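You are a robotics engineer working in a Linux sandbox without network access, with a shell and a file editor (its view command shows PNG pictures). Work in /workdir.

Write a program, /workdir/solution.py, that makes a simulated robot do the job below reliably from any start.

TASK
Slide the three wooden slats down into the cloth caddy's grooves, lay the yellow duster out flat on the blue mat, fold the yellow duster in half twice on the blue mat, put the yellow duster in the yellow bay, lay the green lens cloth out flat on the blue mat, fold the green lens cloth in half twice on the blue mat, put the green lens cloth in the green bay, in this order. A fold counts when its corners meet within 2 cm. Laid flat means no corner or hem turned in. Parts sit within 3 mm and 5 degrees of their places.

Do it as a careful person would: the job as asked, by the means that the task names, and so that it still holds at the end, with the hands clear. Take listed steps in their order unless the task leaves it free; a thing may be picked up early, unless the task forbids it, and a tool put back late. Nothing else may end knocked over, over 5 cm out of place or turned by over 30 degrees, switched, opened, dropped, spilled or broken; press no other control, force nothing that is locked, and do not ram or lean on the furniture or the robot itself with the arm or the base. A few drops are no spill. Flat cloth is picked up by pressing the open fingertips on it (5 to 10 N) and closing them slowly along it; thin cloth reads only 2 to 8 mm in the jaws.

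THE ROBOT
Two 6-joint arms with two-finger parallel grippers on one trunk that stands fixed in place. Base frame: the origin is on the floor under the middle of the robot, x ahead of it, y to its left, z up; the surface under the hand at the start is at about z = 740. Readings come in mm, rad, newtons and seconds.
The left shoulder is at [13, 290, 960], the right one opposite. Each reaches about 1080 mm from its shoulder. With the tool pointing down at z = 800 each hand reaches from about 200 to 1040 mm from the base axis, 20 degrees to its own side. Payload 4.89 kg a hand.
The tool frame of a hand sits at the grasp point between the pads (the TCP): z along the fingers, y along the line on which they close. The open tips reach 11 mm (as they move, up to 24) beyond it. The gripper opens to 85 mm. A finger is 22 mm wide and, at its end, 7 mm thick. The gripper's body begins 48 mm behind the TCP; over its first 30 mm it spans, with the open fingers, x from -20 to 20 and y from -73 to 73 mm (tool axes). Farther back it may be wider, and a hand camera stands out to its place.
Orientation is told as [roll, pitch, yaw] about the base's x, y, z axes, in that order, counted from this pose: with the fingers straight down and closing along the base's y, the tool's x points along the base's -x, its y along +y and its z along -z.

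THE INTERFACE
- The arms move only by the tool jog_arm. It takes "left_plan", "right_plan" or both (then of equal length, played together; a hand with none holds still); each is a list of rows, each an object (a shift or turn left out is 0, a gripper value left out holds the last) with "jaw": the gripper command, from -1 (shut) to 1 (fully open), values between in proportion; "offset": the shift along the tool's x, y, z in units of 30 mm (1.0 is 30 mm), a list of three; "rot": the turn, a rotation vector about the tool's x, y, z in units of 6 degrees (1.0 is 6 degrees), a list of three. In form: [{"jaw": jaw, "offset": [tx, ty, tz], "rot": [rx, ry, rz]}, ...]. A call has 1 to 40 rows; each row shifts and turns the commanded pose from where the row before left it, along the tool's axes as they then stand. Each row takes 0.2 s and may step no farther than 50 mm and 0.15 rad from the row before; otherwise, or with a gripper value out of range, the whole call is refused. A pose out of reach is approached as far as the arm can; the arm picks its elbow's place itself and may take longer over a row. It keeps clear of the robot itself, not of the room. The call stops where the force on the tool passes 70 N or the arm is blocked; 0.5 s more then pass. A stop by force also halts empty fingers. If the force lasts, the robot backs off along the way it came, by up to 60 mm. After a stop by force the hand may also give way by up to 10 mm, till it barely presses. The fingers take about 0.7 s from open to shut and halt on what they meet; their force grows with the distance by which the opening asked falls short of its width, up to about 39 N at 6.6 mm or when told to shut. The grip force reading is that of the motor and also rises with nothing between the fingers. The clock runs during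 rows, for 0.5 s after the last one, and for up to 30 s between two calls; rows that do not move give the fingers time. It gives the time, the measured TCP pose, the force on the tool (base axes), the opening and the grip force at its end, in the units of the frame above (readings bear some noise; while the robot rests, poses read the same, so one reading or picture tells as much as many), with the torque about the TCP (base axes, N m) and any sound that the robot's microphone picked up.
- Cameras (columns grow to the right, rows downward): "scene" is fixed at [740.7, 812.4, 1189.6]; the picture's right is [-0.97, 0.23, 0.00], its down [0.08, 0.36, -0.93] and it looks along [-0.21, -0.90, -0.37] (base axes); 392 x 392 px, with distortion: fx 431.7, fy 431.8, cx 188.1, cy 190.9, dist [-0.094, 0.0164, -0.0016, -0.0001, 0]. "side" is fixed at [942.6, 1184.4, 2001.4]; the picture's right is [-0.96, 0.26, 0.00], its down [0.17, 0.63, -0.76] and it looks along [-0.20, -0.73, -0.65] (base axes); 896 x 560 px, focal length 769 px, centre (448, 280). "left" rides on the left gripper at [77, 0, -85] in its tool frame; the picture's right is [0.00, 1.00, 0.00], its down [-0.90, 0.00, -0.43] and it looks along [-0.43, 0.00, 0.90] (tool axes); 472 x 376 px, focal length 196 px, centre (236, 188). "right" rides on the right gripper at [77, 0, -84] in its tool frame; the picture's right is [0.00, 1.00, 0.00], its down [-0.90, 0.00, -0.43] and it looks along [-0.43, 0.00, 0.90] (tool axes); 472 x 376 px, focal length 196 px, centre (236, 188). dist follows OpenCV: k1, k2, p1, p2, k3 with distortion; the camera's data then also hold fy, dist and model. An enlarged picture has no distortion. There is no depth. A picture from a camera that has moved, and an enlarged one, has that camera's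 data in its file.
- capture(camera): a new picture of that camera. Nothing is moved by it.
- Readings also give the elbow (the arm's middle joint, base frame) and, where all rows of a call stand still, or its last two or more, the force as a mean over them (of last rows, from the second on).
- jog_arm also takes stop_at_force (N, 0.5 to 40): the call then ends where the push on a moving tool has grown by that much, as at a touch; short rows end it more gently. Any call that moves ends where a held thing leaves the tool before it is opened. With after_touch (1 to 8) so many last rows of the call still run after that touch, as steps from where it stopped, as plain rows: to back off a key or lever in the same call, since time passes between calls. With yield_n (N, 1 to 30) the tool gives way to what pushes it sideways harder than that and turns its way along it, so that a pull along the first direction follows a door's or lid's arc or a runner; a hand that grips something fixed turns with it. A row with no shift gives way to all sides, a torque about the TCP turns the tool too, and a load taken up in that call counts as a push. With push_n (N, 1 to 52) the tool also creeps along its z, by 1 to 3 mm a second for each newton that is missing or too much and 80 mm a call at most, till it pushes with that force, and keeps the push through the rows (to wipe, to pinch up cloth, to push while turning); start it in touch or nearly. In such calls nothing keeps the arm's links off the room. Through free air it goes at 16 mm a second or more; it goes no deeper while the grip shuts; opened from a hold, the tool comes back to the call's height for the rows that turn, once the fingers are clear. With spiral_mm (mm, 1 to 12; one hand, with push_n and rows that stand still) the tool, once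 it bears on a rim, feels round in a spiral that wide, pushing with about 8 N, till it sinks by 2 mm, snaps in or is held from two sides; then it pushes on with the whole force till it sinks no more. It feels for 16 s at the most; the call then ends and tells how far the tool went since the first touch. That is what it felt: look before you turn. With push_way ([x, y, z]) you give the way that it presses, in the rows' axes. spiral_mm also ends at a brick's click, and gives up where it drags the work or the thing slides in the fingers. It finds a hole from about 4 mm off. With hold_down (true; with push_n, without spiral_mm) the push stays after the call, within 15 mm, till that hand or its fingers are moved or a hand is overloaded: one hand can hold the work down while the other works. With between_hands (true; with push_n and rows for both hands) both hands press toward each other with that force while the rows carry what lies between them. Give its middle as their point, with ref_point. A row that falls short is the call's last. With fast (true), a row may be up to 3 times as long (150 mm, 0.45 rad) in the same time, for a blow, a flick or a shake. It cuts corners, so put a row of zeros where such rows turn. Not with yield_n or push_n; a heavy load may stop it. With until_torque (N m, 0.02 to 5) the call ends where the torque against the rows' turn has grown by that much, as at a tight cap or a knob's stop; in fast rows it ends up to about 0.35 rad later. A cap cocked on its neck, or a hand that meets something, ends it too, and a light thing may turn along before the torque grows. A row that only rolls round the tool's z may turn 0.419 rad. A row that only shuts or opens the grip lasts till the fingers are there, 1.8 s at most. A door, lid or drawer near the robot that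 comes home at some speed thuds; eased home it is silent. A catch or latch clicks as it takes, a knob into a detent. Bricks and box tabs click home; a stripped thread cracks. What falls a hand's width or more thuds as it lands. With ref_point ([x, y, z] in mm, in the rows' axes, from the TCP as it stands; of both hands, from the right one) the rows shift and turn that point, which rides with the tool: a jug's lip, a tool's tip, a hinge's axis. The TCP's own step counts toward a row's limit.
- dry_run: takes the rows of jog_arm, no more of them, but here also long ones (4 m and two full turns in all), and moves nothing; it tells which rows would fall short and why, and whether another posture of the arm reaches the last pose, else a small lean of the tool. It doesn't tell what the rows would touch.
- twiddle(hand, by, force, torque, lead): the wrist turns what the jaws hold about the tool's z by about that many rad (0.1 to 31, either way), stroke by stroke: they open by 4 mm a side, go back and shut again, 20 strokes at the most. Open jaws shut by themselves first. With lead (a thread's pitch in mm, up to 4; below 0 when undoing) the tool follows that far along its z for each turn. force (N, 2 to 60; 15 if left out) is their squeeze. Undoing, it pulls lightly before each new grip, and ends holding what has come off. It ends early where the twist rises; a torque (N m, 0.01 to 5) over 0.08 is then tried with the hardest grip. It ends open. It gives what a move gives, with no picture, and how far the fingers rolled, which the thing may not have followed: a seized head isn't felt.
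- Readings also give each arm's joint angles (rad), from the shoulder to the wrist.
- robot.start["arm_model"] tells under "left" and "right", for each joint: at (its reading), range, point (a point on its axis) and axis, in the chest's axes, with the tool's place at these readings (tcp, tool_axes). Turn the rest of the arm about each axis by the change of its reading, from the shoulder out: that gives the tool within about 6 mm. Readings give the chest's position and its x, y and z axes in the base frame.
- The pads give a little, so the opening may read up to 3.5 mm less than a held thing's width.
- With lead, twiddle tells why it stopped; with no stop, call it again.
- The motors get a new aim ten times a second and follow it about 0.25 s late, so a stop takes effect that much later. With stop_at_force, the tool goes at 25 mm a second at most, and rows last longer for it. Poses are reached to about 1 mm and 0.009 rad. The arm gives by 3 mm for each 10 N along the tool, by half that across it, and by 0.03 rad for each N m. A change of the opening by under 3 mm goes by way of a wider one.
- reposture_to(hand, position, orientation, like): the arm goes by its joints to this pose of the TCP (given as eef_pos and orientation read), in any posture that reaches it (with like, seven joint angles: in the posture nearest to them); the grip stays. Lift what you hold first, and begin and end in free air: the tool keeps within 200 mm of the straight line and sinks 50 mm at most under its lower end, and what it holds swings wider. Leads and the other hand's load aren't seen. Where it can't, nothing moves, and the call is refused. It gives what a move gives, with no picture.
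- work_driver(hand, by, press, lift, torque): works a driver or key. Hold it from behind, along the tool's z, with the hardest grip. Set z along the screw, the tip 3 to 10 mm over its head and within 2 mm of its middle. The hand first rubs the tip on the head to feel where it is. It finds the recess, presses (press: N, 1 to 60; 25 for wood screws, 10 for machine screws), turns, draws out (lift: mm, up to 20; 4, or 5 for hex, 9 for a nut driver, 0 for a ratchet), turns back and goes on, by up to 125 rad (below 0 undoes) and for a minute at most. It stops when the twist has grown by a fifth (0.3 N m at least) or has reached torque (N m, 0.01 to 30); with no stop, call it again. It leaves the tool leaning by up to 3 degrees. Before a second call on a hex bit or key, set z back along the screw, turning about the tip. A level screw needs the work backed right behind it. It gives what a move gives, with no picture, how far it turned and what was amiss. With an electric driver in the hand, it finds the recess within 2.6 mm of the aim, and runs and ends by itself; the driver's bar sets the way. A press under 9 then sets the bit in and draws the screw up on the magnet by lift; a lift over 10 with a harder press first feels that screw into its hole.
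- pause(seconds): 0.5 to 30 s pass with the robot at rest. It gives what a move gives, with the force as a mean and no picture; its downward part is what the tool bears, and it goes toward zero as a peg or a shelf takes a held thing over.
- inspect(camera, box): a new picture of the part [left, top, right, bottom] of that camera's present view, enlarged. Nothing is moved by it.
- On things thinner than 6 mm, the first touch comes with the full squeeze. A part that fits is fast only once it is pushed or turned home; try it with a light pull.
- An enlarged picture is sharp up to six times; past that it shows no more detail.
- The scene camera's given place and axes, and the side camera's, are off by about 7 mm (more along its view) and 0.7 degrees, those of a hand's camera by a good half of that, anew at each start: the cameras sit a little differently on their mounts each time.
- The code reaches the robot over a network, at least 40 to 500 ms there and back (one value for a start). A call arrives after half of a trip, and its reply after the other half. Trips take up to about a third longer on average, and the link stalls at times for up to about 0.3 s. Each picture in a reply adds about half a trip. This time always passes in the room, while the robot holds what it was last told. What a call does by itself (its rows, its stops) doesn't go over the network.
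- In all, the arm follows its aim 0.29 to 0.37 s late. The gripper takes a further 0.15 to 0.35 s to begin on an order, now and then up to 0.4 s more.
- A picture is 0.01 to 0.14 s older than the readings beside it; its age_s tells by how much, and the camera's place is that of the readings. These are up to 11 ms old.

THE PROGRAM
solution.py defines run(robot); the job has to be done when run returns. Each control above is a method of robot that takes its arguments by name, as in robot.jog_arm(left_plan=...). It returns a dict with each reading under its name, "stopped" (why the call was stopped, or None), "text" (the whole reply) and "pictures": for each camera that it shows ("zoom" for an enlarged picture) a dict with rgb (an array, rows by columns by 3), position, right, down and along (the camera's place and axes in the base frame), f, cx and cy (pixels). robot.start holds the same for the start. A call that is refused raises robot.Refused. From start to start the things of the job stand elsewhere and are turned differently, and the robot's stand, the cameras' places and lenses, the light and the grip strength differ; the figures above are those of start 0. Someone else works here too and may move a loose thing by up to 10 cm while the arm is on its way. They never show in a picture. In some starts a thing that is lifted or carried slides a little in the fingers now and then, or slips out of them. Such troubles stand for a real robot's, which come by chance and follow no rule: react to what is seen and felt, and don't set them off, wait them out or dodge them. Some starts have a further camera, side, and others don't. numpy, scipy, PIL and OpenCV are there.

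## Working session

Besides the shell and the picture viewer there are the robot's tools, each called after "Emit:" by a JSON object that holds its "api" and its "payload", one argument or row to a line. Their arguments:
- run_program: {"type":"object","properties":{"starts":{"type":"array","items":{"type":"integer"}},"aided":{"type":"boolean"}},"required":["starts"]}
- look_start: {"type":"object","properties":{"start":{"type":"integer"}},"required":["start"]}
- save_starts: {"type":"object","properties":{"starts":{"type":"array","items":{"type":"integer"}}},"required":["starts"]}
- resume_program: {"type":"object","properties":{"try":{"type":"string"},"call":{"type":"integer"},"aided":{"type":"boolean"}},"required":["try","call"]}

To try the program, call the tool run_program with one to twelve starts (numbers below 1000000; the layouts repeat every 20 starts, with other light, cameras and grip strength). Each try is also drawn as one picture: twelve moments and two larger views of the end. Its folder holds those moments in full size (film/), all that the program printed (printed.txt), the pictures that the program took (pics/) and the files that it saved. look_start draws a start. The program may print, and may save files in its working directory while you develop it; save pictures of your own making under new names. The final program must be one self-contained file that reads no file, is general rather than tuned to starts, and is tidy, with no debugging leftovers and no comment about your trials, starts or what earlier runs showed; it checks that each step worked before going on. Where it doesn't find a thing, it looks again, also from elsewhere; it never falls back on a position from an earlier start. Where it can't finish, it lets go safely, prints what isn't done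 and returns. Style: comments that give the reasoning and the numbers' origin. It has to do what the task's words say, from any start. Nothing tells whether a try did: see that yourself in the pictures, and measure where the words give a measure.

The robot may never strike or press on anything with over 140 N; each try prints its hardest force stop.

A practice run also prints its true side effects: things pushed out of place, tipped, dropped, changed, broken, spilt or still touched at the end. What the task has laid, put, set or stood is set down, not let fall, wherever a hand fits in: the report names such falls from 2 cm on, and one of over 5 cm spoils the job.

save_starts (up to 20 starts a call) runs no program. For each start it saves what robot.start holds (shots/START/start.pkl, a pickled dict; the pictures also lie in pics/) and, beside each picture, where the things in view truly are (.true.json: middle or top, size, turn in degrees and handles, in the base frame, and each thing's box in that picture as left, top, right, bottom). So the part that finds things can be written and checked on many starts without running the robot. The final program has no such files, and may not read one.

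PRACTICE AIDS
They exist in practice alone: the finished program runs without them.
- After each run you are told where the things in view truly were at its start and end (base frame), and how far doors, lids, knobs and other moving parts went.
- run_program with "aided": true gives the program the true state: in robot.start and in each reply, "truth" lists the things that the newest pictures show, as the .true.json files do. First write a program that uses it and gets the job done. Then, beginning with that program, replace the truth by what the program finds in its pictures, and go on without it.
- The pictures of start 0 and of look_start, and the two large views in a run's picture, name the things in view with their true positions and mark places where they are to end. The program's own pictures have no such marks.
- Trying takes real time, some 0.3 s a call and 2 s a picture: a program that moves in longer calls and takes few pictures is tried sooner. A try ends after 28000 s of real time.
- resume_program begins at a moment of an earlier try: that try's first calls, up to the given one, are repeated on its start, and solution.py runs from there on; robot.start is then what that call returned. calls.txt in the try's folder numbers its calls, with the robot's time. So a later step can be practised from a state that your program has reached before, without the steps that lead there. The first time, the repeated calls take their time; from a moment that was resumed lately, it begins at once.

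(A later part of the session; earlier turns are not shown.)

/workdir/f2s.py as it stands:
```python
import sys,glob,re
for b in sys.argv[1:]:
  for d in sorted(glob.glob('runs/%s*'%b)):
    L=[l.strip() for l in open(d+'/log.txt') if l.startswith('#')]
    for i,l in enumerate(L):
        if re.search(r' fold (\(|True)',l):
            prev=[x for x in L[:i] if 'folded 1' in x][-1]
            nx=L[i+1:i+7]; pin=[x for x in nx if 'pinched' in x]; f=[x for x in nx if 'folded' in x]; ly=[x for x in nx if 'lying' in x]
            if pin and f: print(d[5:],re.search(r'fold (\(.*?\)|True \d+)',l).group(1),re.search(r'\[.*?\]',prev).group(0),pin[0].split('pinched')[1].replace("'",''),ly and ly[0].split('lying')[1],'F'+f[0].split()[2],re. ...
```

```bash
cd /workdir; cat src/h_outline.py; cat src/d_arms.py; cat src/z_trace.py
```

```text
# ---------------------------------------------------------------- a cloth's outline

CLOTH_Z = TABLE_Z + 1.5             # the top of one layer
PACKET_Z = FLOOR_Z + 10             # the edges of four loose layers in a bay
STEP = 2.0                          # an outline has a point every 2 mm


def shading(view, grid, z, inside):
    """Folds show as shading: the slope of log brightness within a mask, in % per mm."""
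    rgb, _ = view.sample(view.project(grid.points(z)))
    weight = inside.astype(np.float32)
    light = np.log(rgb[..., :2].sum(axis=-1) + 5) * weight
    light = cv2.GaussianBlur(light, (0, 0), 1.6) / (cv2.GaussianBlur(weight, (0, 0), 1.6) + 1e-4)
    return 100 * np.hypot(*np.gradient(light, grid.cell))


class Corner:
    """A square, sharp corner of an outline: its tip, and the ways in which its two edges leave it."""

    def __init__(self, index, tip, edges, doubt):
        self.index, self.tip, self.edges, self.doubt = index, tip, edges, doubt


class Outline:
    """A cloth as seen from above: a map of it with 1 mm cells, and its rim, anticlockwise."""

    def __init__(self, view, grid, mask, unseen, z=CLOTH_Z):
        self.grid = grid
        self.view = view  #dev
        self.area = float(mask.sum()) * grid.cell ** 2
        self.middle = grid.xy(np.argwhere(mask).mean(axis=0))
        self.whole = not (grown(mask, 3) & unseen).any()
        self.depth = ndimage.distance_transform_edt(mask) * grid.cell
        contour = max(cv2.findContours(mask.astype(np.uint8), cv2.RETR_EXTERNAL, cv2.CHAIN_APPROX_NONE)[0], key=len)
        rim = ndimage.gaussian_filter1d(grid.xy(contour[:, 0, ::-1]), 1.5, axis=0, mode="wrap")
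        if np.sum(rim[:, 0] * np.roll(rim[:, 1], -1) - rim[:, 1] * np.roll(rim[:, 0], -1)) < 0:
            rim = rim[::-1]
        rim = np.r_[rim, rim[:1]]
        length = np.r_[0, np.cumsum(np.linalg.norm(np.diff(rim, axis=0), axis=1))]
        marks = np.arange(0, length[-1], STEP)
        self.rim = np.stack([np.interp(marks, length, rim[:, k]) for k in (0, 1)], axis=1)
        self.shading = shading(view, grid, z, self.depth > 3.5) * (self.depth > 5)
        self.corners = self.find_corners()

    def point(self, index):
        return self.rim[np.asarray(index) % len(self.rim)]

    def line(self, index, sense, first, last):
        """The straight line through the rim from `first` to `last` mm on: point, way, worst misfit."""
        points = self.point(index + sense * np.arange(int(first / STEP), int(last / STEP) + 1))
        middle = points.mean(axis=0)
        along = np.linalg.svd(points - middle, full_matrices=False)[2][0]
        along = along * np.sign(along @ (points[-1] - points[0]))
        return middle, along, float(np.abs((points - middle) @ left_of(along)).max())

    def bend(self, reach):
        """How far the rim turns to the left at each point, between the chords `reach` mm to either side."""
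        n = int(reach / STEP)
        ahead, behind = np.roll(self.rim, -n, axis=0) - self.rim, self.rim - np.roll(self.rim, n, axis=0)
        return wrap(np.arctan2(ahead[:, 1], ahead[:, 0]) - np.arctan2(behind[:, 1], behind[:, 0]))

    def unevenness(self, xy, radius):
        i, j = np.rint(self.grid.index(xy)).astype(int)
        n = int(radius / self.grid.cell)
        patch = np.s_[max(i - n, 0):i + n + 1, max(j - n, 0):j + n + 1]
        values = self.shading[patch][self.depth[patch] > 5]
        return float(np.percentile(values, 92)) if values.size > 30 else 9.0

    def find_corners(self):
        """A fold that runs out at the hem makes a corner too, but that is blunt, shaded and
        seldom square: each of these adds to the doubt."""
        bend = self.bend(12)
        peaks = (bend > 0.8) & (bend == ndimage.maximum_filter1d(bend, 11, mode="wrap"))
        corners = []
        for i in np.flatnonzero(peaks):
            (p, a, off_a), (q, b, off_b) = (self.line(i, sense, 6, 28) for sense in (1, -1))
            angle = math.degrees(math.acos(np.clip(a @ b, -1, 1)))
            if abs(angle - 90) > 25:
                continue
            tip = p + a * np.linalg.solve(np.c_[a, -b], q - p)[0]
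            parts = ((angle - 90) / 12, max(norm(tip - self.rim[i]) - 1.5, 0) / 2.5, max(off_a, off_b) / 2.0,
                     self.unevenness(tip + 16 * (a + b), 14) / 2.5)
            corners.append(Corner(int(i), tip, {1: a, -1: b}, norm(parts)))
        return corners

    def smooth_run(self, corner, sense, most):
        """How far the rim goes on from a corner without a kink."""
        bend = np.abs(self.bend(10))
        steps = np.arange(int(14 / STEP), int(most / STEP))
        kinks = np.flatnonzero(bend[(corner.index + sense * steps) % len(bend)] > 0.4)
        return STEP * steps[kinks[0]] + 6 if len(kinks) else most


def find_outline(view, colour, near, mat, caddy):
    """The largest patch of that colour round `near` that lies on the mat and outside the caddy."""
    grid = Grid.around(near, 290, 1.0)
    points = grid.points(CLOTH_Z)
    label = view.classes_at(points)
    allowed = (mat.room(points) > -60) & (caddy.distance(points) > 0)
    # Seen aslant, the liners show beyond the caddy's walls.
    allowed &= caddy.distance(view.on_level(view.project(points), FLOOR_Z)) > 0
    parts = grid.blobs(opened(closed((label == colour) & allowed, 3), 3), 3000)
    if not parts:
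        return None
    border = np.ones(grid.shape, bool)
    border[1:-1, 1:-1] = False
    return Outline(view, grid, ndimage.binary_fill_holes(parts[0]), (label == UNSEEN) | border)


def outline_in_bay(view, colour, caddy):
    """The packet in its bay. Its liner has the same hue but is purer: by 0.3 in log B/G if yellow, by
    0.11 in log R/G if green. The limit lies halfway, counted from the tint in the bay's middle."""
    grid = Grid.around(caddy.bay(colour), 130, 1.0)
    points = grid.points(PACKET_Z)
    rgb, seen = view.sample(view.project(points))
    rgb = cv2.GaussianBlur(rgb, (0, 0), 1.5)
    tint, purer = (chroma(rgb)[1], 0.3) if colour == YELLOW else (chroma(rgb)[0], 0.11)
    tint = tint - np.median(tint[np.linalg.norm(points[..., :2] - caddy.bay(colour), axis=-1) < 40])
    parts = grid.blobs(opened(seen & (colour_classes(rgb) == colour) & (tint > -0.55 * purer), 7), 3000)
    return Outline(view, grid, ndimage.binary_fill_holes(parts[0]), ~seen, PACKET_Z) if parts else None


class Quad:
    """The four straight hems that best fit an outline, anticlockwise; hem k runs from corner k to k + 1."""

    def __init__(self, outline):
        rim = outline.rim
        corners = cv2.boxPoints(cv2.minAreaRect(rim.astype(np.float32))).astype(float)
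        if left_of(corners[1] - corners[0]) @ (corners[2] - corners[1]) < 0:
            corners = corners[::-1]
        slopes, shifts = (m.reshape(-1, 1) for m in np.meshgrid(np.linspace(-0.2, 0.2, 41), np.arange(-8.0, 36.0)))
        for _ in range(2):
            lines = []
            for a, b in zip(corners, np.roll(corners, -1, axis=0)):
                along, length = unit(b - a), norm(b - a)
                s, d = (rim - a) @ along, (rim - a) @ left_of(along)
                near = (s > 0) & (s < length) & (d < 0.3 * length)
                off = d[near] - shifts - slopes * (s[near] - length / 2)
                # Cloth can be missing inside a hem's line but can't lie outside it.
                best = np.argmax(np.sum(np.exp(-(off / 2.5) ** 2) - 0.5 * (off < -5), axis=1))
                lines.append(((a + b) / 2 + shifts[best] * left_of(along), unit(along + slopes[best] * left_of(along))))
            corners = np.array([p + a * np.linalg.lstsq(np.c_[a, -b], q - p, rcond=None)[0][0]
                                for (p, a), (q, b) in zip(lines[-1:] + lines[:-1], lines)])
        self.corners, self.middle = corners, corners.mean(axis=0)
        steps = np.roll(corners, -1, axis=0) - corners
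        self.sides = np.linalg.norm(steps, axis=1)
        self.along = steps / self.sides[:, None]
        self.inward = np.array([left_of(along) for along in self.along])
        self.skew = float(np.degrees(np.arcsin(np.abs(np.sum(self.along * np.roll(self.along, 1, axis=0), axis=1)).max())))
        # How far the rim stays away from each corner and from each hem, and how far it sticks out.
        self.corner_gaps = np.array([np.linalg.norm(rim - c, axis=1).min() for c in corners])
        self.hem_gaps = np.array([max(np.linalg.norm(rim - (c + s * step), axis=1).min() for s in np.linspace(0.06, 0.94, 30))
                                  for c, step in zip(corners, steps)])
        self.excess = float(np.max([(c - rim) @ inward for c, inward in zip(corners, self.inward)]))

    def ends(self, k):
        """Hem k's two corners, each with the way along the hem from it."""
        return (self.corners[k], self.along[k]), (self.corners[(k + 1) % 4], -self.along[k])

    def hem_middle(self, k):
        return (self.corners[k % 4] + self.corners[(k + 1) % 4]) / 2

    def hem_toward(self, direction):
        return int(np.argmin(self.inward @ direction))


# ---------------------------------------------------------------- the arms in the room

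# Link sizes in mm, from robot.start["arm_model"]; the two arms are mirror images.
ARM_FOOT = {"left": np.array([60.0, 420.0, 960.0]), "right": np.array([60.0, -420.0, 960.0])}
SIDE = {"left": 1.0, "right": -1.0}
UPPER_ARM, FOREARM, WRIST_ASIDE, WRIST_OUT, WRIST_TO_TCP = 425.0, 392.0, 134.0, 100.0, 242.0
ROLL_LIMIT = 2.85                   # the last joint ends at 2.97 rad
ARM_ROOM = 35.0                     # kept between the arms in free moves
SAFE_Z = 900.0                      # a hand at this height passes over all that is on the table
FREE_SPEED = 240.0                  # about the most that plain rows allow


def other(hand):
    return "right" if hand == "left" else "left"


class Posture:
    """Where an arm's links are when its tool has a given pose (elbow up)."""

    def __init__(self, hand, pose):
        foot, z = ARM_FOOT[hand], pose.axes[:, 2]
        wrist = pose.p - WRIST_TO_TCP * z
        d = (wrist - foot)[:2]
        self.heading = heading(d) + SIDE[hand] * math.asin(min(WRIST_ASIDE / max(norm(d), 1.0), 1.0))
        ahead = at(way(self.heading), 0)
        left = at(left_of(ahead), 0)
        outward = SIDE[hand] * left
        link = unit(np.cross(z, left))
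        knuckle = wrist - WRIST_OUT * link + (WRIST_ASIDE - 7) * outward
        forward, height = (knuckle - foot) @ ahead, knuckle[2] - foot[2]
        span = math.hypot(forward, height)
        bend = math.acos(np.clip((span ** 2 + UPPER_ARM ** 2 - FOREARM ** 2) / (2 * span * UPPER_ARM), -1, 1))
        rise = math.atan2(height, forward) + bend
        elbow = foot + UPPER_ARM * (math.cos(rise) * ahead + math.sin(rise) * UP)
        self.roll = math.atan2(np.cross(link, pose.axes[:, 0]) @ z, -link @ pose.axes[:, 0])
        # Nearly stretched the arm follows badly; folded up, the hand meets the upper arm.
        # Lower than the shoulders, the wrist must also stay ahead of the beam that carries them.
        self.slack = UPPER_ARM + FOREARM - 12 - span
        self.spare = min(self.slack, forward - (150 if height < 120 else 110),
                         max(min(knuckle[0], wrist[0]) - 225, min(knuckle[2], wrist[2]) - 1000))
        camera = pose.p + pose.axes @ np.array([85.0, 0.0, -100.0])
        fingers = 45 * pose.axes[:, 1]
        self.capsules = [(foot - 138 * outward, elbow - 138 * outward, 62), (elbow - 150 * outward, elbow + 10 * outward, 62),
                         (elbow, knuckle, 48), (knuckle + 15 * outward, wrist - WRIST_OUT * link, 48),
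                         (wrist - (WRIST_OUT + 15) * link, wrist, 46), (wrist - 20 * z, pose.p - 95 * z, 46),
                         (camera, pose.p + pose.axes @ np.array([-45.0, 0.0, -130.0]), 30),
                         (pose.p - 65 * z - fingers, pose.p - 65 * z + fingers, 24), (pose.p - 60 * z, pose.p + 15 * z, 16)]

    def balls(self):
        s = np.linspace(0, 1, 9)[:, None]
        return (np.concatenate([a + s * (b - a) for a, b, _ in self.capsules]),
                np.repeat([r for _, _, r in self.capsules], len(s)))

    def gap_to(self, second):
        (p, r), (q, s) = self.balls(), second.balls()
        return float(np.min(np.linalg.norm(p[:, None] - q[None], axis=2) - r[:, None] - s[None]))


class Arms(Rig):
    """Free moves that keep off the wall, the other arm and the wrist's end stop."""

    def __init__(self, robot):
        super().__init__(robot)
        self.mat = None

    def wall_gap(self, posture):
        """A wall rises some 35 mm beyond the mat's right end: the arms stay over the mat."""
        if self.mat is None:
            return math.inf
        points, radii = posture.balls()
        return float(np.min((points[:, :2] - self.mat.middle) @ self.mat.along - radii)) + self.mat.long / 2 + 10

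    def can(self, hand, *poses):
        postures = [Posture(hand, pose) for pose in poses]
        return all(p.spare > 0 and abs(p.roll) < ROLL_LIMIT and self.wall_gap(p) > 0 for p in postures)

    def rest_poses(self, hand):
        places = ((430, 480, 1080), (330, 560, 1180)) if hand == "left" else (
            (430, -310, 1080), (330, -340, 1200), (720, -340, 1120))
        poses = [Pose(p, tool_axes()) for p in places]
        return [pose for pose in poses if self.can(hand, pose)] or poses[:1]

    def best_rest(self, idle, poses):
        """Where the idle hand can wait while the other goes through these poses, and the room left."""
        postures = [Posture(other(idle), pose) for pose in poses]
        rooms = [(rest, min(Posture(idle, rest).gap_to(p) for p in postures)) for rest in self.rest_poses(idle)]
        return max(rooms, key=lambda pair: min(pair[1], 2 * ARM_ROOM))

    def route(self, hand, goal, over):
        """Up to the height `over`, across and down, rolling the way that the wrist allows. A stretched arm
        draws back as it rises, and the way bows outward where it would fold the arm up too far."""
        start = self.aim[hand]
        first = start.at_height(max(start.p[2], over))
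        first = first.moved(min(Posture(hand, first).slack, 0) * unit(at(first.p - ARM_FOOT[hand], 0)))
        last = goal.at_height(max(goal.p[2], over))
        middle = first.toward(last, 0.5)
        rolls = [Posture(hand, pose).roll for pose in (first, last)]
        if abs(rolls[1] - rolls[0]) > 2.0 or norm(rotvec_between(first.axes, last.axes)) > 2.0:
            middle.axes = middle.axes @ turn([0, 0, Posture(hand, middle).roll - sum(rolls) / 2])
        middle = max((middle.moved((bow, 0, 0)) for bow in (0, 60, 120)), key=lambda pose: min(
            0, *(Posture(hand, pose.toward(end, s)).spare for end in (first, last) for s in (0, 0.5))))
        return [first, middle, last, goal]

    def route_gap(self, routes):
        paths = {h: [self.aim[h]] + routes.get(h, [self.aim[h]] * 4) for h in HANDS}
        return min(Posture("left", paths["left"][i].toward(paths["left"][i + 1], s))
                   .gap_to(Posture("right", paths["right"][i].toward(paths["right"][i + 1], s)))
                   for i in range(4) for s in (0.33, 0.67, 1.0))

    def go_home(self):
        """Each hand goes back to its own side, first the one that has more room to do so."""
        routes = {h: self.route(h, self.rest_poses(h)[0], SAFE_Z) for h in HANDS}
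        for hand in sorted(HANDS, key=lambda h: -self.route_gap({h: routes[h]})):
            if self.move({hand: routes[hand]}) and self.aim[hand].p[2] > SAFE_Z - 40:
                self.reading = self.call("reposture_to", hand=hand, position=routes[hand][-1].p.tolist(),
                                         orientation=[0.0, 0.0, 0.0], like=list(self.robot.start[hand + "_joint angles"]))
                self.aim[hand] = self.measured(hand)

    def travel(self, goals, over=SAFE_Z, gaps=None, still=0, aside=False, later=()):
        """Takes hands through free air. A hand that has no goal makes room if it is in the way, or
        if `aside` asks for that; it then also keeps clear of the other hand's `later` poses."""
        for attempt in range(3):
            routes = {h: self.route(h, g, over) for h, g in goals.items()}
            if len(goals) == 1 and (aside or self.route_gap(routes) < ARM_ROOM):
                hand, = goals
                idle = other(hand)
                routes[idle] = self.route(idle, self.best_rest(idle, routes[hand] + list(later))[0], SAFE_Z)
                if self.route_gap(routes) < ARM_ROOM:
                    self.move({idle: routes.pop(idle)}, speed=FREE_SPEED)
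            elif attempt == 0 and self.route_gap(routes) < 0:
                self.go_home()
                continue
            stopped = self.move(routes, speed=FREE_SPEED, gaps=gaps, still=still)
            if not stopped or all(norm(self.aim[h].p - g.p) < 4 for h, g in goals.items()):
                return
            note("TRAVEL STOPPED", stopped)  #dev
            self.go_home()
        raise Trouble("a free move was stopped: " + stopped)

    def view_pose(self, hand, target, height, yaws=(0.0,), aslant=(0.0, 0.0)):
        """A pose from which the point `target` is in the middle of the band that the fingers
        leave free. That middle lies 6 degrees ahead of the tool's z; the camera sits 77 mm
        behind the TCP and 85 mm above it. What is too far or too near is looked at aslant."""
        homeward = unit(ARM_FOOT[hand][:2] - target[:2])
        for slant, yaw, toward in itertools.product((0.0, 0.15, 0.3, 0.45, 0.6), yaws,
                                                    (homeward, -homeward, np.array([0.0, -SIDE[hand]]))):
            axes = tool_axes(yaw, aslant + slant * toward)
            ray = axes @ np.array([-0.105, 0.0, 1.0])
            pose = Pose(target + ray * height / ray[2] - axes @ np.array([77.0, 0.0, -85.0]), axes)
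            if self.can(hand, pose):
                return pose
        return None

    def look_at(self, target, height, hands=HANDS, box=MIDDLE_BOX, **manner):
        """A view of `target` by the nearest of these hands that can get one."""
        for hand in sorted(hands, key=lambda h: norm((target - ARM_FOOT[h])[:2])):
            pose = self.view_pose(hand, target, height, **manner)
            if pose is not None:
                self.travel({hand: pose}, still=1, aside=True)
                return self.look(hand, box)
        raise Trouble("no hand can look there")

    def clear_hands(self):
        """Lowers whatever is still held till it touches down, lets go and takes both hands away."""
        full = [h for h in HANDS if self.gap[h] == 0 and self.opening(h) > 0.6]
        if full:
            self.move({h: self.aim[h].at_height(TABLE_Z + SHUT_TIP) for h in full}, speed=25, stop_at_force=5)
            self.jaws({h: min(self.opening(h) + 20, FULL_OPEN) for h in full})
        self.go_home()

np.set_printoptions(precision=1, suppress=True, linewidth=200)
import time as _time, pickle as _pickle, os
_LOG = open('log.txt', 'w', buffering=1)
_T0 = _time.time()
_RIG = [None]
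GO_ON = [False]
CAP = [1e9]
def trace(rig, plans, options):
    _RIG[0] = rig
    r = rig.reading
    if r['time_s'] > CAP[0]: raise TimeoutError('time cap')
    s = '   t=%.1f w=%.0f ' % (r['time_s'], _time.time() - _T0)
    for n in sorted(plans):
        h = n[:-5]
        s += '%s n%d p%s e%s F%s o%.1f | ' % (h[0], len(plans[n]), np.array(r[h + '_eef_pos']), rig.measured(h).p - rig.aim[h].p, rig.force(h), r[h + '_opening'])
    extra = [l[:260] for l in r['text'].split('\n') if not (l.startswith(('left_', 'right_', 'time_s', 'chest', 'stops so')) or 'joints allow' in l)]
    print(s, options or '', ' / '.join(extra), file=_LOG)
    e = ' '.join(extra)
    if 'out of reach' in e or 'left the tool' in e or (r['stopped'] and 'as was asked' not in e): note('STOP', e[:150])
def note(*a):
    print('#t=%.0f' % (_RIG[0].reading['time_s'] if _RIG[0] else 0), *a, file=_LOG)
_KEPT = [0, None]
def keep(o, extra=(), colour=None):
    if _KEPT[1] is not o: _KEPT[0] += 1; o.number = _KEPT[0]; note('pic', _KEPT[0], true_cloth(colour))
    _KEPT[1] = o
    G = Grid.around(o.middle, 200, 1.0)
    rgb, _ = o.view.sample(o.view.project(G.points(741.5)))
    im = np.ascontiguousarray(np.clip(rgb * 1.15, 0, 255).astype(np.uint8)[..., ::-1])
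    P = lambda xy: tuple(int(round(v)) for v in G.index(xy)[::-1])
    for p in extra: cv2.circle(im, P(p), 5, (255, 0, 255), 1)
    cv2.putText(im, 't=%.0f (%.0f,%.0f)' % (_RIG[0].reading['time_s'], *o.middle), (3, 395), cv2.FONT_HERSHEY_SIMPLEX, 0.5, (255, 255, 255), 1, cv2.LINE_AA)
    cv2.imwrite('o%02d.png' % o.number, im)
def shot(arms, hand, name, box):
    p = arms.robot.inspect(camera=hand, box=list(box))['pictures']['zoom']['rgb']
    _KEPT[0] += 1
    cv2.imwrite('o%02d_%s.png' % (_KEPT[0], name), np.clip(p[..., ::-1] * 1.3, 0, 255).astype(np.uint8))
def guarded(f):
    def run(robot):
        import traceback
        try: f(Tap(robot))
        except Exception as e:
            note('EXC', traceback.format_exc()); print('EXC', repr(e)[:150])
    return run
_FIX = {}
def spy(arms, cam, point, half, name):
    c = arms.robot.start['pictures'][cam]
    d = np.array(point, float) - c['position']
    z = d @ c['along']; u = c['cx'] + c['f'] * (d @ c['right']) / z; v = c['cy'] + c['f'] * (d @ c['down']) / z
    r = c['f'] * half / z
    H, W = c['rgb'].shape[:2]; r = min(r, 150); u = np.clip(u, r + 1, W - r - 1); v = np.clip(v, r + 1, H - r - 1)
    try: p = arms.robot.inspect(camera=cam, box=[int(u - r), int(v - r), int(u + r), int(v + r)])['pictures']['zoom']['rgb']
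    except Exception as e: return note('spy', repr(e))
    _KEPT[0] += 1
    cv2.imwrite('o%02d_%s.png' % (_KEPT[0], name), np.clip(p[..., ::-1] * 1.3, 0, 255).astype(np.uint8))
_TRUE = {}
_SLATS = []
class Tap:
    def __init__(s, r): s._r = r; s.start = r.start; s.Refused = r.Refused
    def __getattr__(s, n):
        def call(**k):
            r = getattr(s._r, n)(**k)
            for t in r.get('truth') or []:
                _TRUE[t['name']] = t
            sl = [t for t in r.get('truth') or [] if 'slat' in t['name']]
            if sl: _SLATS[:] = sl
            return r
        return call
def true_slats():
    return [(t['centre'], t['yaw'], t['tilt']) for t in _SLATS]
def true_cloth(colour):
    t = _TRUE.get('yellow duster' if colour == YELLOW else 'green lens cloth')
    if not t or 'corners' not in t: return ''
    c = np.array(t['corners']); d = np.sort([norm(a - b) for a, b in itertools.combinations(c, 2)])
    return 'TRUE d%s z%s top %s' % (d.round().astype(int), (c[:, 2] - 740).round().astype(int), t.get('top_z', 0) - 740)
def keepview(view, points, text, name='v'):
    im = np.ascontiguousarray(np.clip(view.rgb * 1.3, 0, 255).astype(np.uint8)[..., ::-1])
    for p in view.project(points): cv2.circle(im, (int(p[0]), int(p[1])), 0, (255, 0, 255), -1)
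    cv2.putText(im, text, (3, im.shape[0] - 8), cv2.FONT_HERSHEY_SIMPLEX, 0.8, (255, 255, 255), 2, cv2.LINE_AA)
    _KEPT[0] += 1
    cv2.imwrite('o%02d_%s.png' % (_KEPT[0], name), im)
def keepslat(views, slat):
    ims = []
    for v in views:
        im = np.ascontiguousarray(np.clip(v.rgb * 1.2, 0, 255).astype(np.uint8)[..., ::-1])
        cv2.polylines(im, [cv2.convexHull(np.rint(v.project(slat.corners())).astype(np.int32))], True, (255, 0, 255), 1)
        ims.append(im)
    _KEPT[0] += 1
    cv2.imwrite('o%02d_fallen.png' % _KEPT[0], np.hstack(ims))
def start_number():
    return int(os.getcwd().split('start')[-1])
def dump(d):
    _pickle.dump(d, open('o%02d.pkl' % _KEPT[0], 'wb'))
```

```bash
cd /workdir; cat ev.py; python3 ev.py 037 | cut -c1-1500; ls; ls tries* 2>/dev/null | tail -20
```

```text
import sys,re,glob
for d in sorted(glob.glob('runs/%s*'%sys.argv[1])):
    out=[]
    for l in open(d+'/log.txt'):
        if not l.startswith('#'): continue
        m=re.match(r'#t=(\d+) (.*)',l); t,s=m.group(1),m.group(2)
        if s.startswith('spot'): out.append('\n   [%s]'%t)
        elif s.startswith('outline'):
            w=s.split(); out.append(('v' if w[1]=='down' else '')+'%d'%round(100*float(w[2])))
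        elif s.startswith('pinched'):
            v=[float(x) for x in re.findall(r'[\d.]+',s.split(']')[-2])]
            out.append(('|' if len(v)==2 else '!') if min(v)>1.25 else 'x')
        elif s.startswith('FLAT'): out.append(' FLAT ')
        elif s.startswith('folded'): out.append(' F%s:%s '%(s.split()[1],s.split()[-1]))
        elif s.startswith('OPEN'): out.append('OPEN ')
        elif s.startswith('draw taut'): out.append('~')
        elif s.startswith('lying'): out.append('(%s)'%s.split()[-1])
        elif s.startswith('tip out'): out.append('^%s'%s.split()[3])
        elif s.startswith('rehang'): out.append('R')
        elif s.startswith('IN BAY'): out.append(' BAY(%s,%s,%s)@%s '%(*s.split()[2:5],t))
        elif s.startswith(('TROUBLE','NO ','FETCH','LOST','TRAVEL')): out.append(' <%s> '%s[:22].strip())
    print(d[5:],''.join(out))
037_start41 
   [152]33x33|49|78|78|v66^14v67|68x67|83x82|100^13100x100^10100|99^11101^11101|v78|98^1299|v76^19v78x76|76|v58^16v61x61|66|82|83|93^1298~98~98^998|v74|97^1499|v76^12v76|100|v82|94^1595~97~99 FLAT | F1:9 |
037_start42 
   [136]36|88|v77|96^2398|v78|98 FLAT | F1:15 |~ F1:13 | F2:21 OPEN |56|98^1799 FLAT | F1:7 | F2:20 OPEN |44|43|42|45!26|43|52x49|50|45!44!46|61|95^3096|v70^21v73|98 FLAT | F1:12 | F2:6 ! BAY(-4,0.99,0)@1246 
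   [1251]27!47|45|48!47!41|40|
037_start43 
   [149]35|84|86x88|92|v71|100^12100^14100|v75^12v76|100~100 FLAT | F1:5 | F2:7 ! BAY(-9,1.01,0)@627 
   [634]27x28!33x32|71|76|65|85|91|v76^12v79|99^10100 FLAT | F1:9 | F1:5 | F2:27 OPEN |47|52|85|93^1795^996|v82^20v82x81|70|79|
037_start45 
   [120]35|84|99 FLAT | F1:4 | F2:8 ! BAY(-7,1.01,55)@283 
   [288]27!44|88|v77^10v77|100 FLAT | F1:7 | F2:14 ! BAY(-8,1.01,0)@517 
037_start47 
   [134]35|81|99 FLAT | F1:2 | F2:9 ! BAY(-10,0.95,356)@306 
   [311]27!41|63|98~99 FLAT | F1:9 | F1:5 | F2:17 ! BAY(-11,1.01,451)@554  <FETCH True> !15|17|18|21|47|42|38|44!43|43|57|73|87|v80^12v80|96^1599|v79^17v79|98|v86^11v86|94|v72^13v78x78|88|v81^20v84|99 FLAT |
037_start49 
   [233]35|86|v78|99^999 FLAT | F1:1 | F1:3 | F2:73 OPEN x29x29|70|80|97~99 FLAT | F1:6 | F2:8 ! BAY(-11,1.05,54)@757 
   [763]27!36!43|95|v83^9v83|96^1499|v76^9v77|98^10100 FLAT | F1:6 | F1:6 | F1:5 | F2:254 OPEN x32|67|97^1499^12100 FLAT | F1:6 | F1:3 OPEN |40|
037_start50 
   [143]34|96^1697 FLAT | F1:3 | F1:6 | F2:6 ! BAY(-10,1.01,0)@344 
   [350]27x28!47!39!39!32!39|41|58|93^993^1994|v73x75x74|80|85x87|99 FLAT | F1:3 | F2:9 ! BAY(-1,1.0,0)@1046 
037_start53 
   [128]36|86|v74|99^1298^10101 FLAT | F1:7 |~ F1:6 | F1:5 | F2:30 OPEN |48|99 FLAT | F1:6 | F2:7 ! BAY(-13,1.01,0)@558 
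   [563]27!42|77|96^997|v83|100 FLAT | F1:7 | F2:8 ! BAY(-3,1.01,0)@858 
037_start54 
   [146]37|85x86|101 FLAT | F1:6 | F2:12 ! BAY(-10,1.0,0)@346 
   [352]27!43|38|74|99 FLAT | F1:6 | F1:6 | F2:18 ! BAY(-11,1.01,37)@636 
037_start56 
   [161]36x35|78|100^17100|v80^14v80|99^15101|v77|99^11100|v76^10v77|91|v75|99~100~100|v80|99 FLAT | F1:6 | F2:11 ! BAY(-7,1.0,23)@944 
   [951]27!42|45|88|v80^8v80^13v81|97^14100^8100|v76^11v76x76|98 FLAT | F1:5 | F1:5 | F1:3 |
037_start58 
   [138]36|72|100 FLAT | F1:6 |~ F1:20 OPEN |87|89|v83|99 FLAT | F1:6 | F2:29 OPEN |25|25|29|30|58|97 FLAT | F1:7 OPEN |51| <LOST> 48|87|v75^14v76|97^997 FLAT | F1:15 OPEN |57|84|87|v77|99^999^11100|v80|99 FLAT | F1:7 | F1:2 | F2:13 ! BAY(-16,1.0,61)@1487 
   [1494]27
037_start59 
   [134]37|81|97^3399|v83^23v85|100 FLAT | F1:4 | F1:4 | F1:5 | F2:9 ! BAY(0,1.05,0)@474 
   [480]27!46|81|96^996^3396|v77^12v78|100 FLAT | F1:6 | F1:6 | F1:9 | F2:30 OPEN |54x53x54|82|98 FLAT | F1:6 OPEN |89x88|98 FLAT | F1:8 OPEN |86|v67|95|v76^9v77^9v77|97|v76|96^1798 FLAT | F1:16 OPEN |
__pycache__
dbl.py
dev.py
ears.py
ev.py
f2.py
f2s.py
fake.py
last.sh
lc.sh
lg.sh
lint.py
log.txt
mk.sh
mont.py
pics
probe.pkl
runs
shots
solution.py
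src
src_v1
src_v2
src_v3
src_v4
src_v5
src_v6
start0
stats.py
t1.py
t10.py
t11.py
t12.py
t13.py
t14.py
t15.py
t16.py
t17.py
t18.py
t19.py
t2.py
t20.py
t21.py
t22.py
t23.py
t3.py
t4.py
t5.py
t6.py
t7.py
t8.py
t9.py
tips.py
ups.py
ups2.py
v
```

```bash
cd /workdir; python3 f2s.py 037 | cut -c1-220; cat src/exp23.py; cat src/exp22.py
```

```text
037_start42 True 38 [137.8 270.6 129.5 278.7]  [right, left] [2.1, 1.8] [2.1, 1.8] [] F1 [131.  273.8 139.3 279.2] 13
037_start42 True 38 [131.  273.8 139.3 279.2]  [right, left] [3.3, 2.4] [3.3, 2.4] [] F2 [133.7 140.1 145.7 132. ] 21
037_start42 True 38 [134.8 278.6 137.6 274.5]  [right, left] [3.8, 3.2] [3.8, 3.2] [] F2 [137.5 137.1 146.  140.4] 20
037_start42 True 38 [130.3 273.4 138.4 272.2]  [right, left] [4.0, 4.7] [4.0, 4.4] [] F2 [137.8 139.2 137.8 139.2] 6
037_start43 True 38 [136.4 278.  136.3 275.3]  [right, left] [6.1, 3.6] [4.9, 3.6] [] F2 [137.  140.2 137.  138.8] 7
037_start43 True 38 [138.1 280.9 135.3 275.4]  [right, left] [4.5, 3.7] [2.6, 3.7] [] F1 [137.1 273.4 134.4 274.8] 5
037_start43 True 38 [137.1 273.4 134.4 274.8]  [right, left] [6.2, 3.4] [4.0, 3.4] [] F2 [150.  138.5 139.  135.6] 27
037_start45 True 38 [135.7 273.7 135.7 276.4]  [right, left] [5.9, 5.4] [5.9, 5.4] [] F2 [138.4 137.  139.8 138.4] 8
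037_start45 True 38 [137.9 279.4 135.2 275.3]  [right, left] [4.5, 3.8] [3.8, 3.8] [] F2 [137.1 142.4 139.8 139.7] 14
037_start47 True 38 [136.4 274.8 136.4 273.5]  [right, left] [3.8, 4.5] [3.8, 4.0] [] F2 [137.9 139.4 135.1 140.7] 9
037_start47 True 38 [133.6 280.2 136.2 273.6]  [right, left] [2.3, 5.5] [2.3, 5.5] [] F1 [134.7 276.2 134.7 274.8] 5
037_start47 True 38 [134.7 276.2 134.7 274.8]  [right, left] [4.9, 4.6] [4.6, 3.6] [] F2 [144.9 137.6 140.8 137.7] 17
037_start49 True 38 [136.3 273.  136.3 274.4]  [right, left] [2.6, 3.2] [2.6, 3.2] [] F1 [136.4 266.2 136.6 275.8] 3
037_start49 True 38 [136.4 266.2 136.6 275.8]  [right, left] [9.7, 4.0] [9.7, 4.0] [] F2 [163.4 161.1 142.6 133.5] 73
037_start49 True 38 [133.6 273.8 136.3 273.8]  [right, left] [4.1, 4.0] [4.1, 4.0] [] F2 [139.9 138.9 137.2 137.5] 8
037_start49 True 38 [137.6 271.7 134.9 278.5]  [right, left] [4.5, 4.4] [2.5, 4.4] [] F1 [133.4 268.9 136.1 274.2] 6
037_start49 True 38 [133.4 268.9 136.1 274.2]  [right, left] [5.5, 4.9] [2.5, 4.0] [] F1 [137.5 266.2 134.3 275.8] 5
037_start49 True 38 [137.5 266.2 134.3 275.8]  [right, left] [10.2, 5.2] [10.2, 5.2] [] F2 [125.2 226.4 226.4 131.9] 254
037_start49 True 38 [134.5 277.5 137.2 276.2]  [right, left] [2.8, 4.2] [2.8, 4.2] [] F1 [135.4 274.3 137.9 270.3] 3
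037_start50 True 38 [136.2 276.1 136.2 273.3]  [right, left] [2.9, 4.3] [2.4, 4.3] [] F1 [136.6 266.4 133.8 274.5] 6
037_start50 True 38 [136.6 266.4 133.8 274.5]  [right, left] [3.8, 5.9] [3.8, 5.9] [] F2 [139.2 136.7 139.2 138.1] 6
037_start50 True 38 [135.9 276.  135.9 274.6]  [right, left] [3.7, 3.4] [3.7, 3.4] [] F2 [137.5 141.  137.4 138.2] 9
037_start53 True 38 [137.1 274.5 137.  280. ]  [right, left] [2.8, 3.9] [2.8, 3.9] [] F1 [137.4 278.9 137.4 278.9] 6
037_start53 True 38 [137.4 278.9 137.4 278.9]  [right, left] [3.6, 2.8] [2.5, 2.8] [] F1 [138.9 272.5 136.1 275.3] 5
037_start53 True 38 [138.9 272.5 136.1 275.3]  [right, left] [7.6, 3.6] [7.1, 3.6] [] F2 [147.1 147.4 140.3 136. ] 30
037_start53 True 38 [139.  271.9 136.3 276. ]  [right, left] [4.0, 3.5] [4.0, 3.5] [] F2 [137.6 139.9 136.2 139.9] 7
037_start53 True 38 [137.6 279.9 137.6 274.4]  [right, left] [5.0, 3.3] [4.1, 3.3] [] F2 [139.  139.4 139.  139.4] 8
037_start54 True 38 [135.6 277.5 138.3 277.5]  [right, left] [5.3, 5.0] [5.3, 5.0] [] F2 [140.1 139.9 141.5 139.9] 12
037_start54 True 38 [137.3 278.5 137.2 271.7]  [right, left] [3.3, 4.2] [2.6, 4.2] [] F1 [134.  266.4 136.8 275.9] 6
037_start54 True 38 [134.  266.4 136.8 275.9]  [right, left] [4.0, 4.5] [4.0, 4.5] [] F2 [144.3 140.8 141.5 136.5] 18
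037_start56 True 38 [135.3 278.  138.2 272.5]  [right, left] [4.9, 4.3] [4.9, 4.3] [] F2 [137.7 141.6 139.  138.8] 11
037_start56 True 38 [134.3 275.  137.1 274.9]  [right, left] [2.4, 3.6] [2.4, 3.6] [] F1 [134.2 273.6 136.9 274.9] 5
037_start56 True 38 [134.2 273.6 136.9 274.9]  [right, left] [4.4, 4.2] [2.4, 4.2] [] F1 [136.3 270.2 136.2 275.7] 3
037_start58 True 38 [136.8 274.8 134.  276.1]  [right, left] [2.8, 2.3] [2.8, 2.3] [] F1 [132.5 274.5 146.1 279.3] 20
037_start58 True 38 [136.  278.8 135.9 273.3]  [right, left] [4.5, 2.2] [4.5, 2.2] [] F2 [137.7 141.1 150.3 135.2] 29
037_start58 True 38 [138.  279.1 135.2 273.7]  [right, left] [2.7, 4.4] [2.7, 4.4] [] F1 [136.2 274.8 136.2 274.8] 2
037_start58 True 38 [136.2 274.8 136.2 274.8]  [right, left] [4.1, 5.1] [4.1, 5.1] [] F2 [137.6 142.3 138.9 139.6] 13
037_start59 True 38 [136.5 277.1 136.5 275.7]  [right, left] [2.6, 5.6] [2.6, 5.6] [] F1 [137.4 273.  134.7 272.9] 4
037_start59 True 38 [137.4 273.  134.7 272.9]  [right, left] [2.3, 3.6] [2.3, 3.6] [] F1 [138.1 277.2 135.  267.5] 5
037_start59 True 38 [138.1 277.2 135.  267.5]  [right, left] [3.7, 3.3] [3.3, 3.3] [] F2 [136.9 139.4 139.8 136.6] 9
037_start59 True 38 [134.3 277.  137.1 275.6]  [right, left] [4.4, 5.2] [2.6, 4.3] [] F1 [133.5 267.9 136.  274.6] 6
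037_start59 True 38 [133.5 267.9 136.  274.6]  [right, left] [2.2, 5.0] [2.2, 5.0] [] F1 [132.3 267.3 137.4 275.1] 9
037_start59 True 38 [132.3 267.3 137.4 275.1]  [right, left] [4.2, 3.4] [4.2, 3.4] [] F2 [144.  149.5 143.1 133.7] 30
# gap, force, inset, lean, mode
VARIANTS = [(38, 4, 14, .3, ''), (43, 8, 14, .3, ''), (43, 4, 12, 1e-3, ''), (43, 5, 14, .3, 'lead'), (43, 4, 14, .3, ''),
            (38, 8, 14, .3, ''), (43, 5, 14, .3, 'sym'), (43, 2.5, 14, .15, ''), (43, 7, 13, 1e-3, 'skim')]
def closeup(arms, hand, name):
    shot(arms, hand, name, (96, 140, 376, 260))
def trial(w, o, q, v, off, tag):
    global FOLD_GAP, LOOSE_INSET, LOOSE_LEAN
    arms = w.arms
    FOLD_GAP, force, LOOSE_INSET, LOOSE_LEAN, mode = v
    k = int(np.argmax(q.sides[:2]))
    wanted = w.crease_nips(o, q, k, True)
    gap, FOLD_GAP = FOLD_GAP, 38.0
    for nip in wanted:
        nip.xy = nip.xy + off * nip.closing
        if nip.lean is None and LOOSE_LEAN < .1: nip.lean = .42
    nips, hold = next(w.holds_for(wanted), (None, None))
    if hold is None or not w.reach(o, nips, hold): return note('NOHOLD')
    loose = max(nips, key=lambda h: nips[h].inward @ w.ahead); tied = other(loose)
    w.press(force); arms.play({h: [arms.aim[h]] * 2 for h in nips}, push_n=force)
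    G = list(np.linspace(gap, 0, int(gap / 3.2) + 1)[1:]) + [0.0] * 3
    gaps = {tied: G + [0.0] * 2, loose: [gap] * 2 + G} if mode == 'lead' else dict.fromkeys(nips, G)
    if mode == 'sym': w.outer = dict.fromkeys(nips, 0.0); w.hold = hold.but(middle=hold.middle - at(wanted[0].closing * gap / 2, 0))
    if mode == 'skim':
        base = {tied: arms.aim[tied].raised(-2), loose: arms.aim[loose].raised(4)}
        arms.move(base, speed=20, still=1)
    for part, name in ((slice(0, 6), 'half'), (slice(6, None), None)):
        if mode == 'skim':
            arms.play({h: [base[h].moved(at(nips[h].closing * (gap - g) / 2, tip_length(g) - tip_length(gap))) for g in G[part]] for h in nips}, dict.fromkeys(nips, G[part]))
        else:
            w.work_jaws({h: g[part] for h, g in gaps.items()}, force)
        if name: closeup(arms, loose, tag + name); F = (arms.force(loose)[2], arms.force(tied)[2])
    before = arms.opening(loose), arms.opening(tied)
    w.go([w.hold.at_height(20)], speed=50)
    closeup(arms, loose, tag + 'up')
    note('RESULT', tag, v, off, np.array(F), before, (arms.opening(loose), arms.opening(tied)))
    w.go([w.hold.at_height(5)], speed=50)
    arms.play({h: [arms.aim[h]] * 3 for h in nips}, push_n=4)
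    w.work_jaws({h: list(np.linspace(0, gap + 12, 11)[1:]) + [gap + 12] * 2 for h in nips}, 4)
    w.withdraw()
def run(robot):
    n = start_number()
    CAP[0] = 720
    arms = Arms(robot); site = Site(arms); site.locate()
    SlatWork(site).run()
    w = ClothWork(site, YELLOW); t = 0
    while True:
        o, q = w.lay_flat()
        if not w.fold(o, q): continue
        o, q = w.look()
        first = True
        while True:
            good = is_folded(o, q, 1) and np.sort(q.sides)[2] > 266
            for sense in (-1, 1):
                if not good and not first and o.area > 0.4 * 273 ** 2 and q.sides[q.hem_toward(sense * w.ahead)] > 200:
                    w.draw_taut(o, q, q.hem_toward(sense * w.ahead))
                    o, q = w.look(); good = is_folded(o, q, 1) and np.sort(q.sides)[2] > 264
            if not good and not (abs(q.sides.min() - 136) < 14 and np.sort(q.sides)[2] > 255 and q.skew < 7 and o.area > 0.46 * 273 ** 2):
                w.open_out(o, q); break
            i = (n + t) % 9
            trial(w, o, q, VARIANTS[i], (0, 39, -39, 19.5, -19.5)[t % 5], 'T%02dV%d' % (t, i)); t += 1; first = False
            o, q = w.look()
run = guarded(run)
VARIANTS = [(16, 13, 0.3, False), (12, 12, 0.42, False), (8, 22, 0.3, True)]
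def run(robot):
    global LEDGE, LOOSE_INSET, LOOSE_LEAN, DOZE, MEET
    n = start_number()
    CAP[0] = 820; GO_ON[0] = True; MEET = 24
    arms = Arms(robot); site = Site(arms); site.locate()
    SlatWork(site).run()
    for i, colour in enumerate((YELLOW, GREEN)):
        LEDGE, LOOSE_INSET, LOOSE_LEAN, DOZE = VARIANTS[(n + i) % 3]
        w = ClothWork(site, colour)
        while True:
            o, q = w.lay_flat()
            if not w.fold(o, q): continue
            o, q = w.look()
            if not is_folded(o, q, 1):
                w.open_out(o, q); continue
            laid = w.fold(o, q, True)
            o, q = w.look()
            if laid: break
            if is_folded(o, q, 1) and w.fold(o, q, True):
                o, q = w.look(); break
            w.open_out(o, q)
        is_folded(o, q, 2)
        if w.carry_to_bay(o, q) or w.carry_to_bay(*w.look()): w.lies_in_bay()
run = guarded(run)
```

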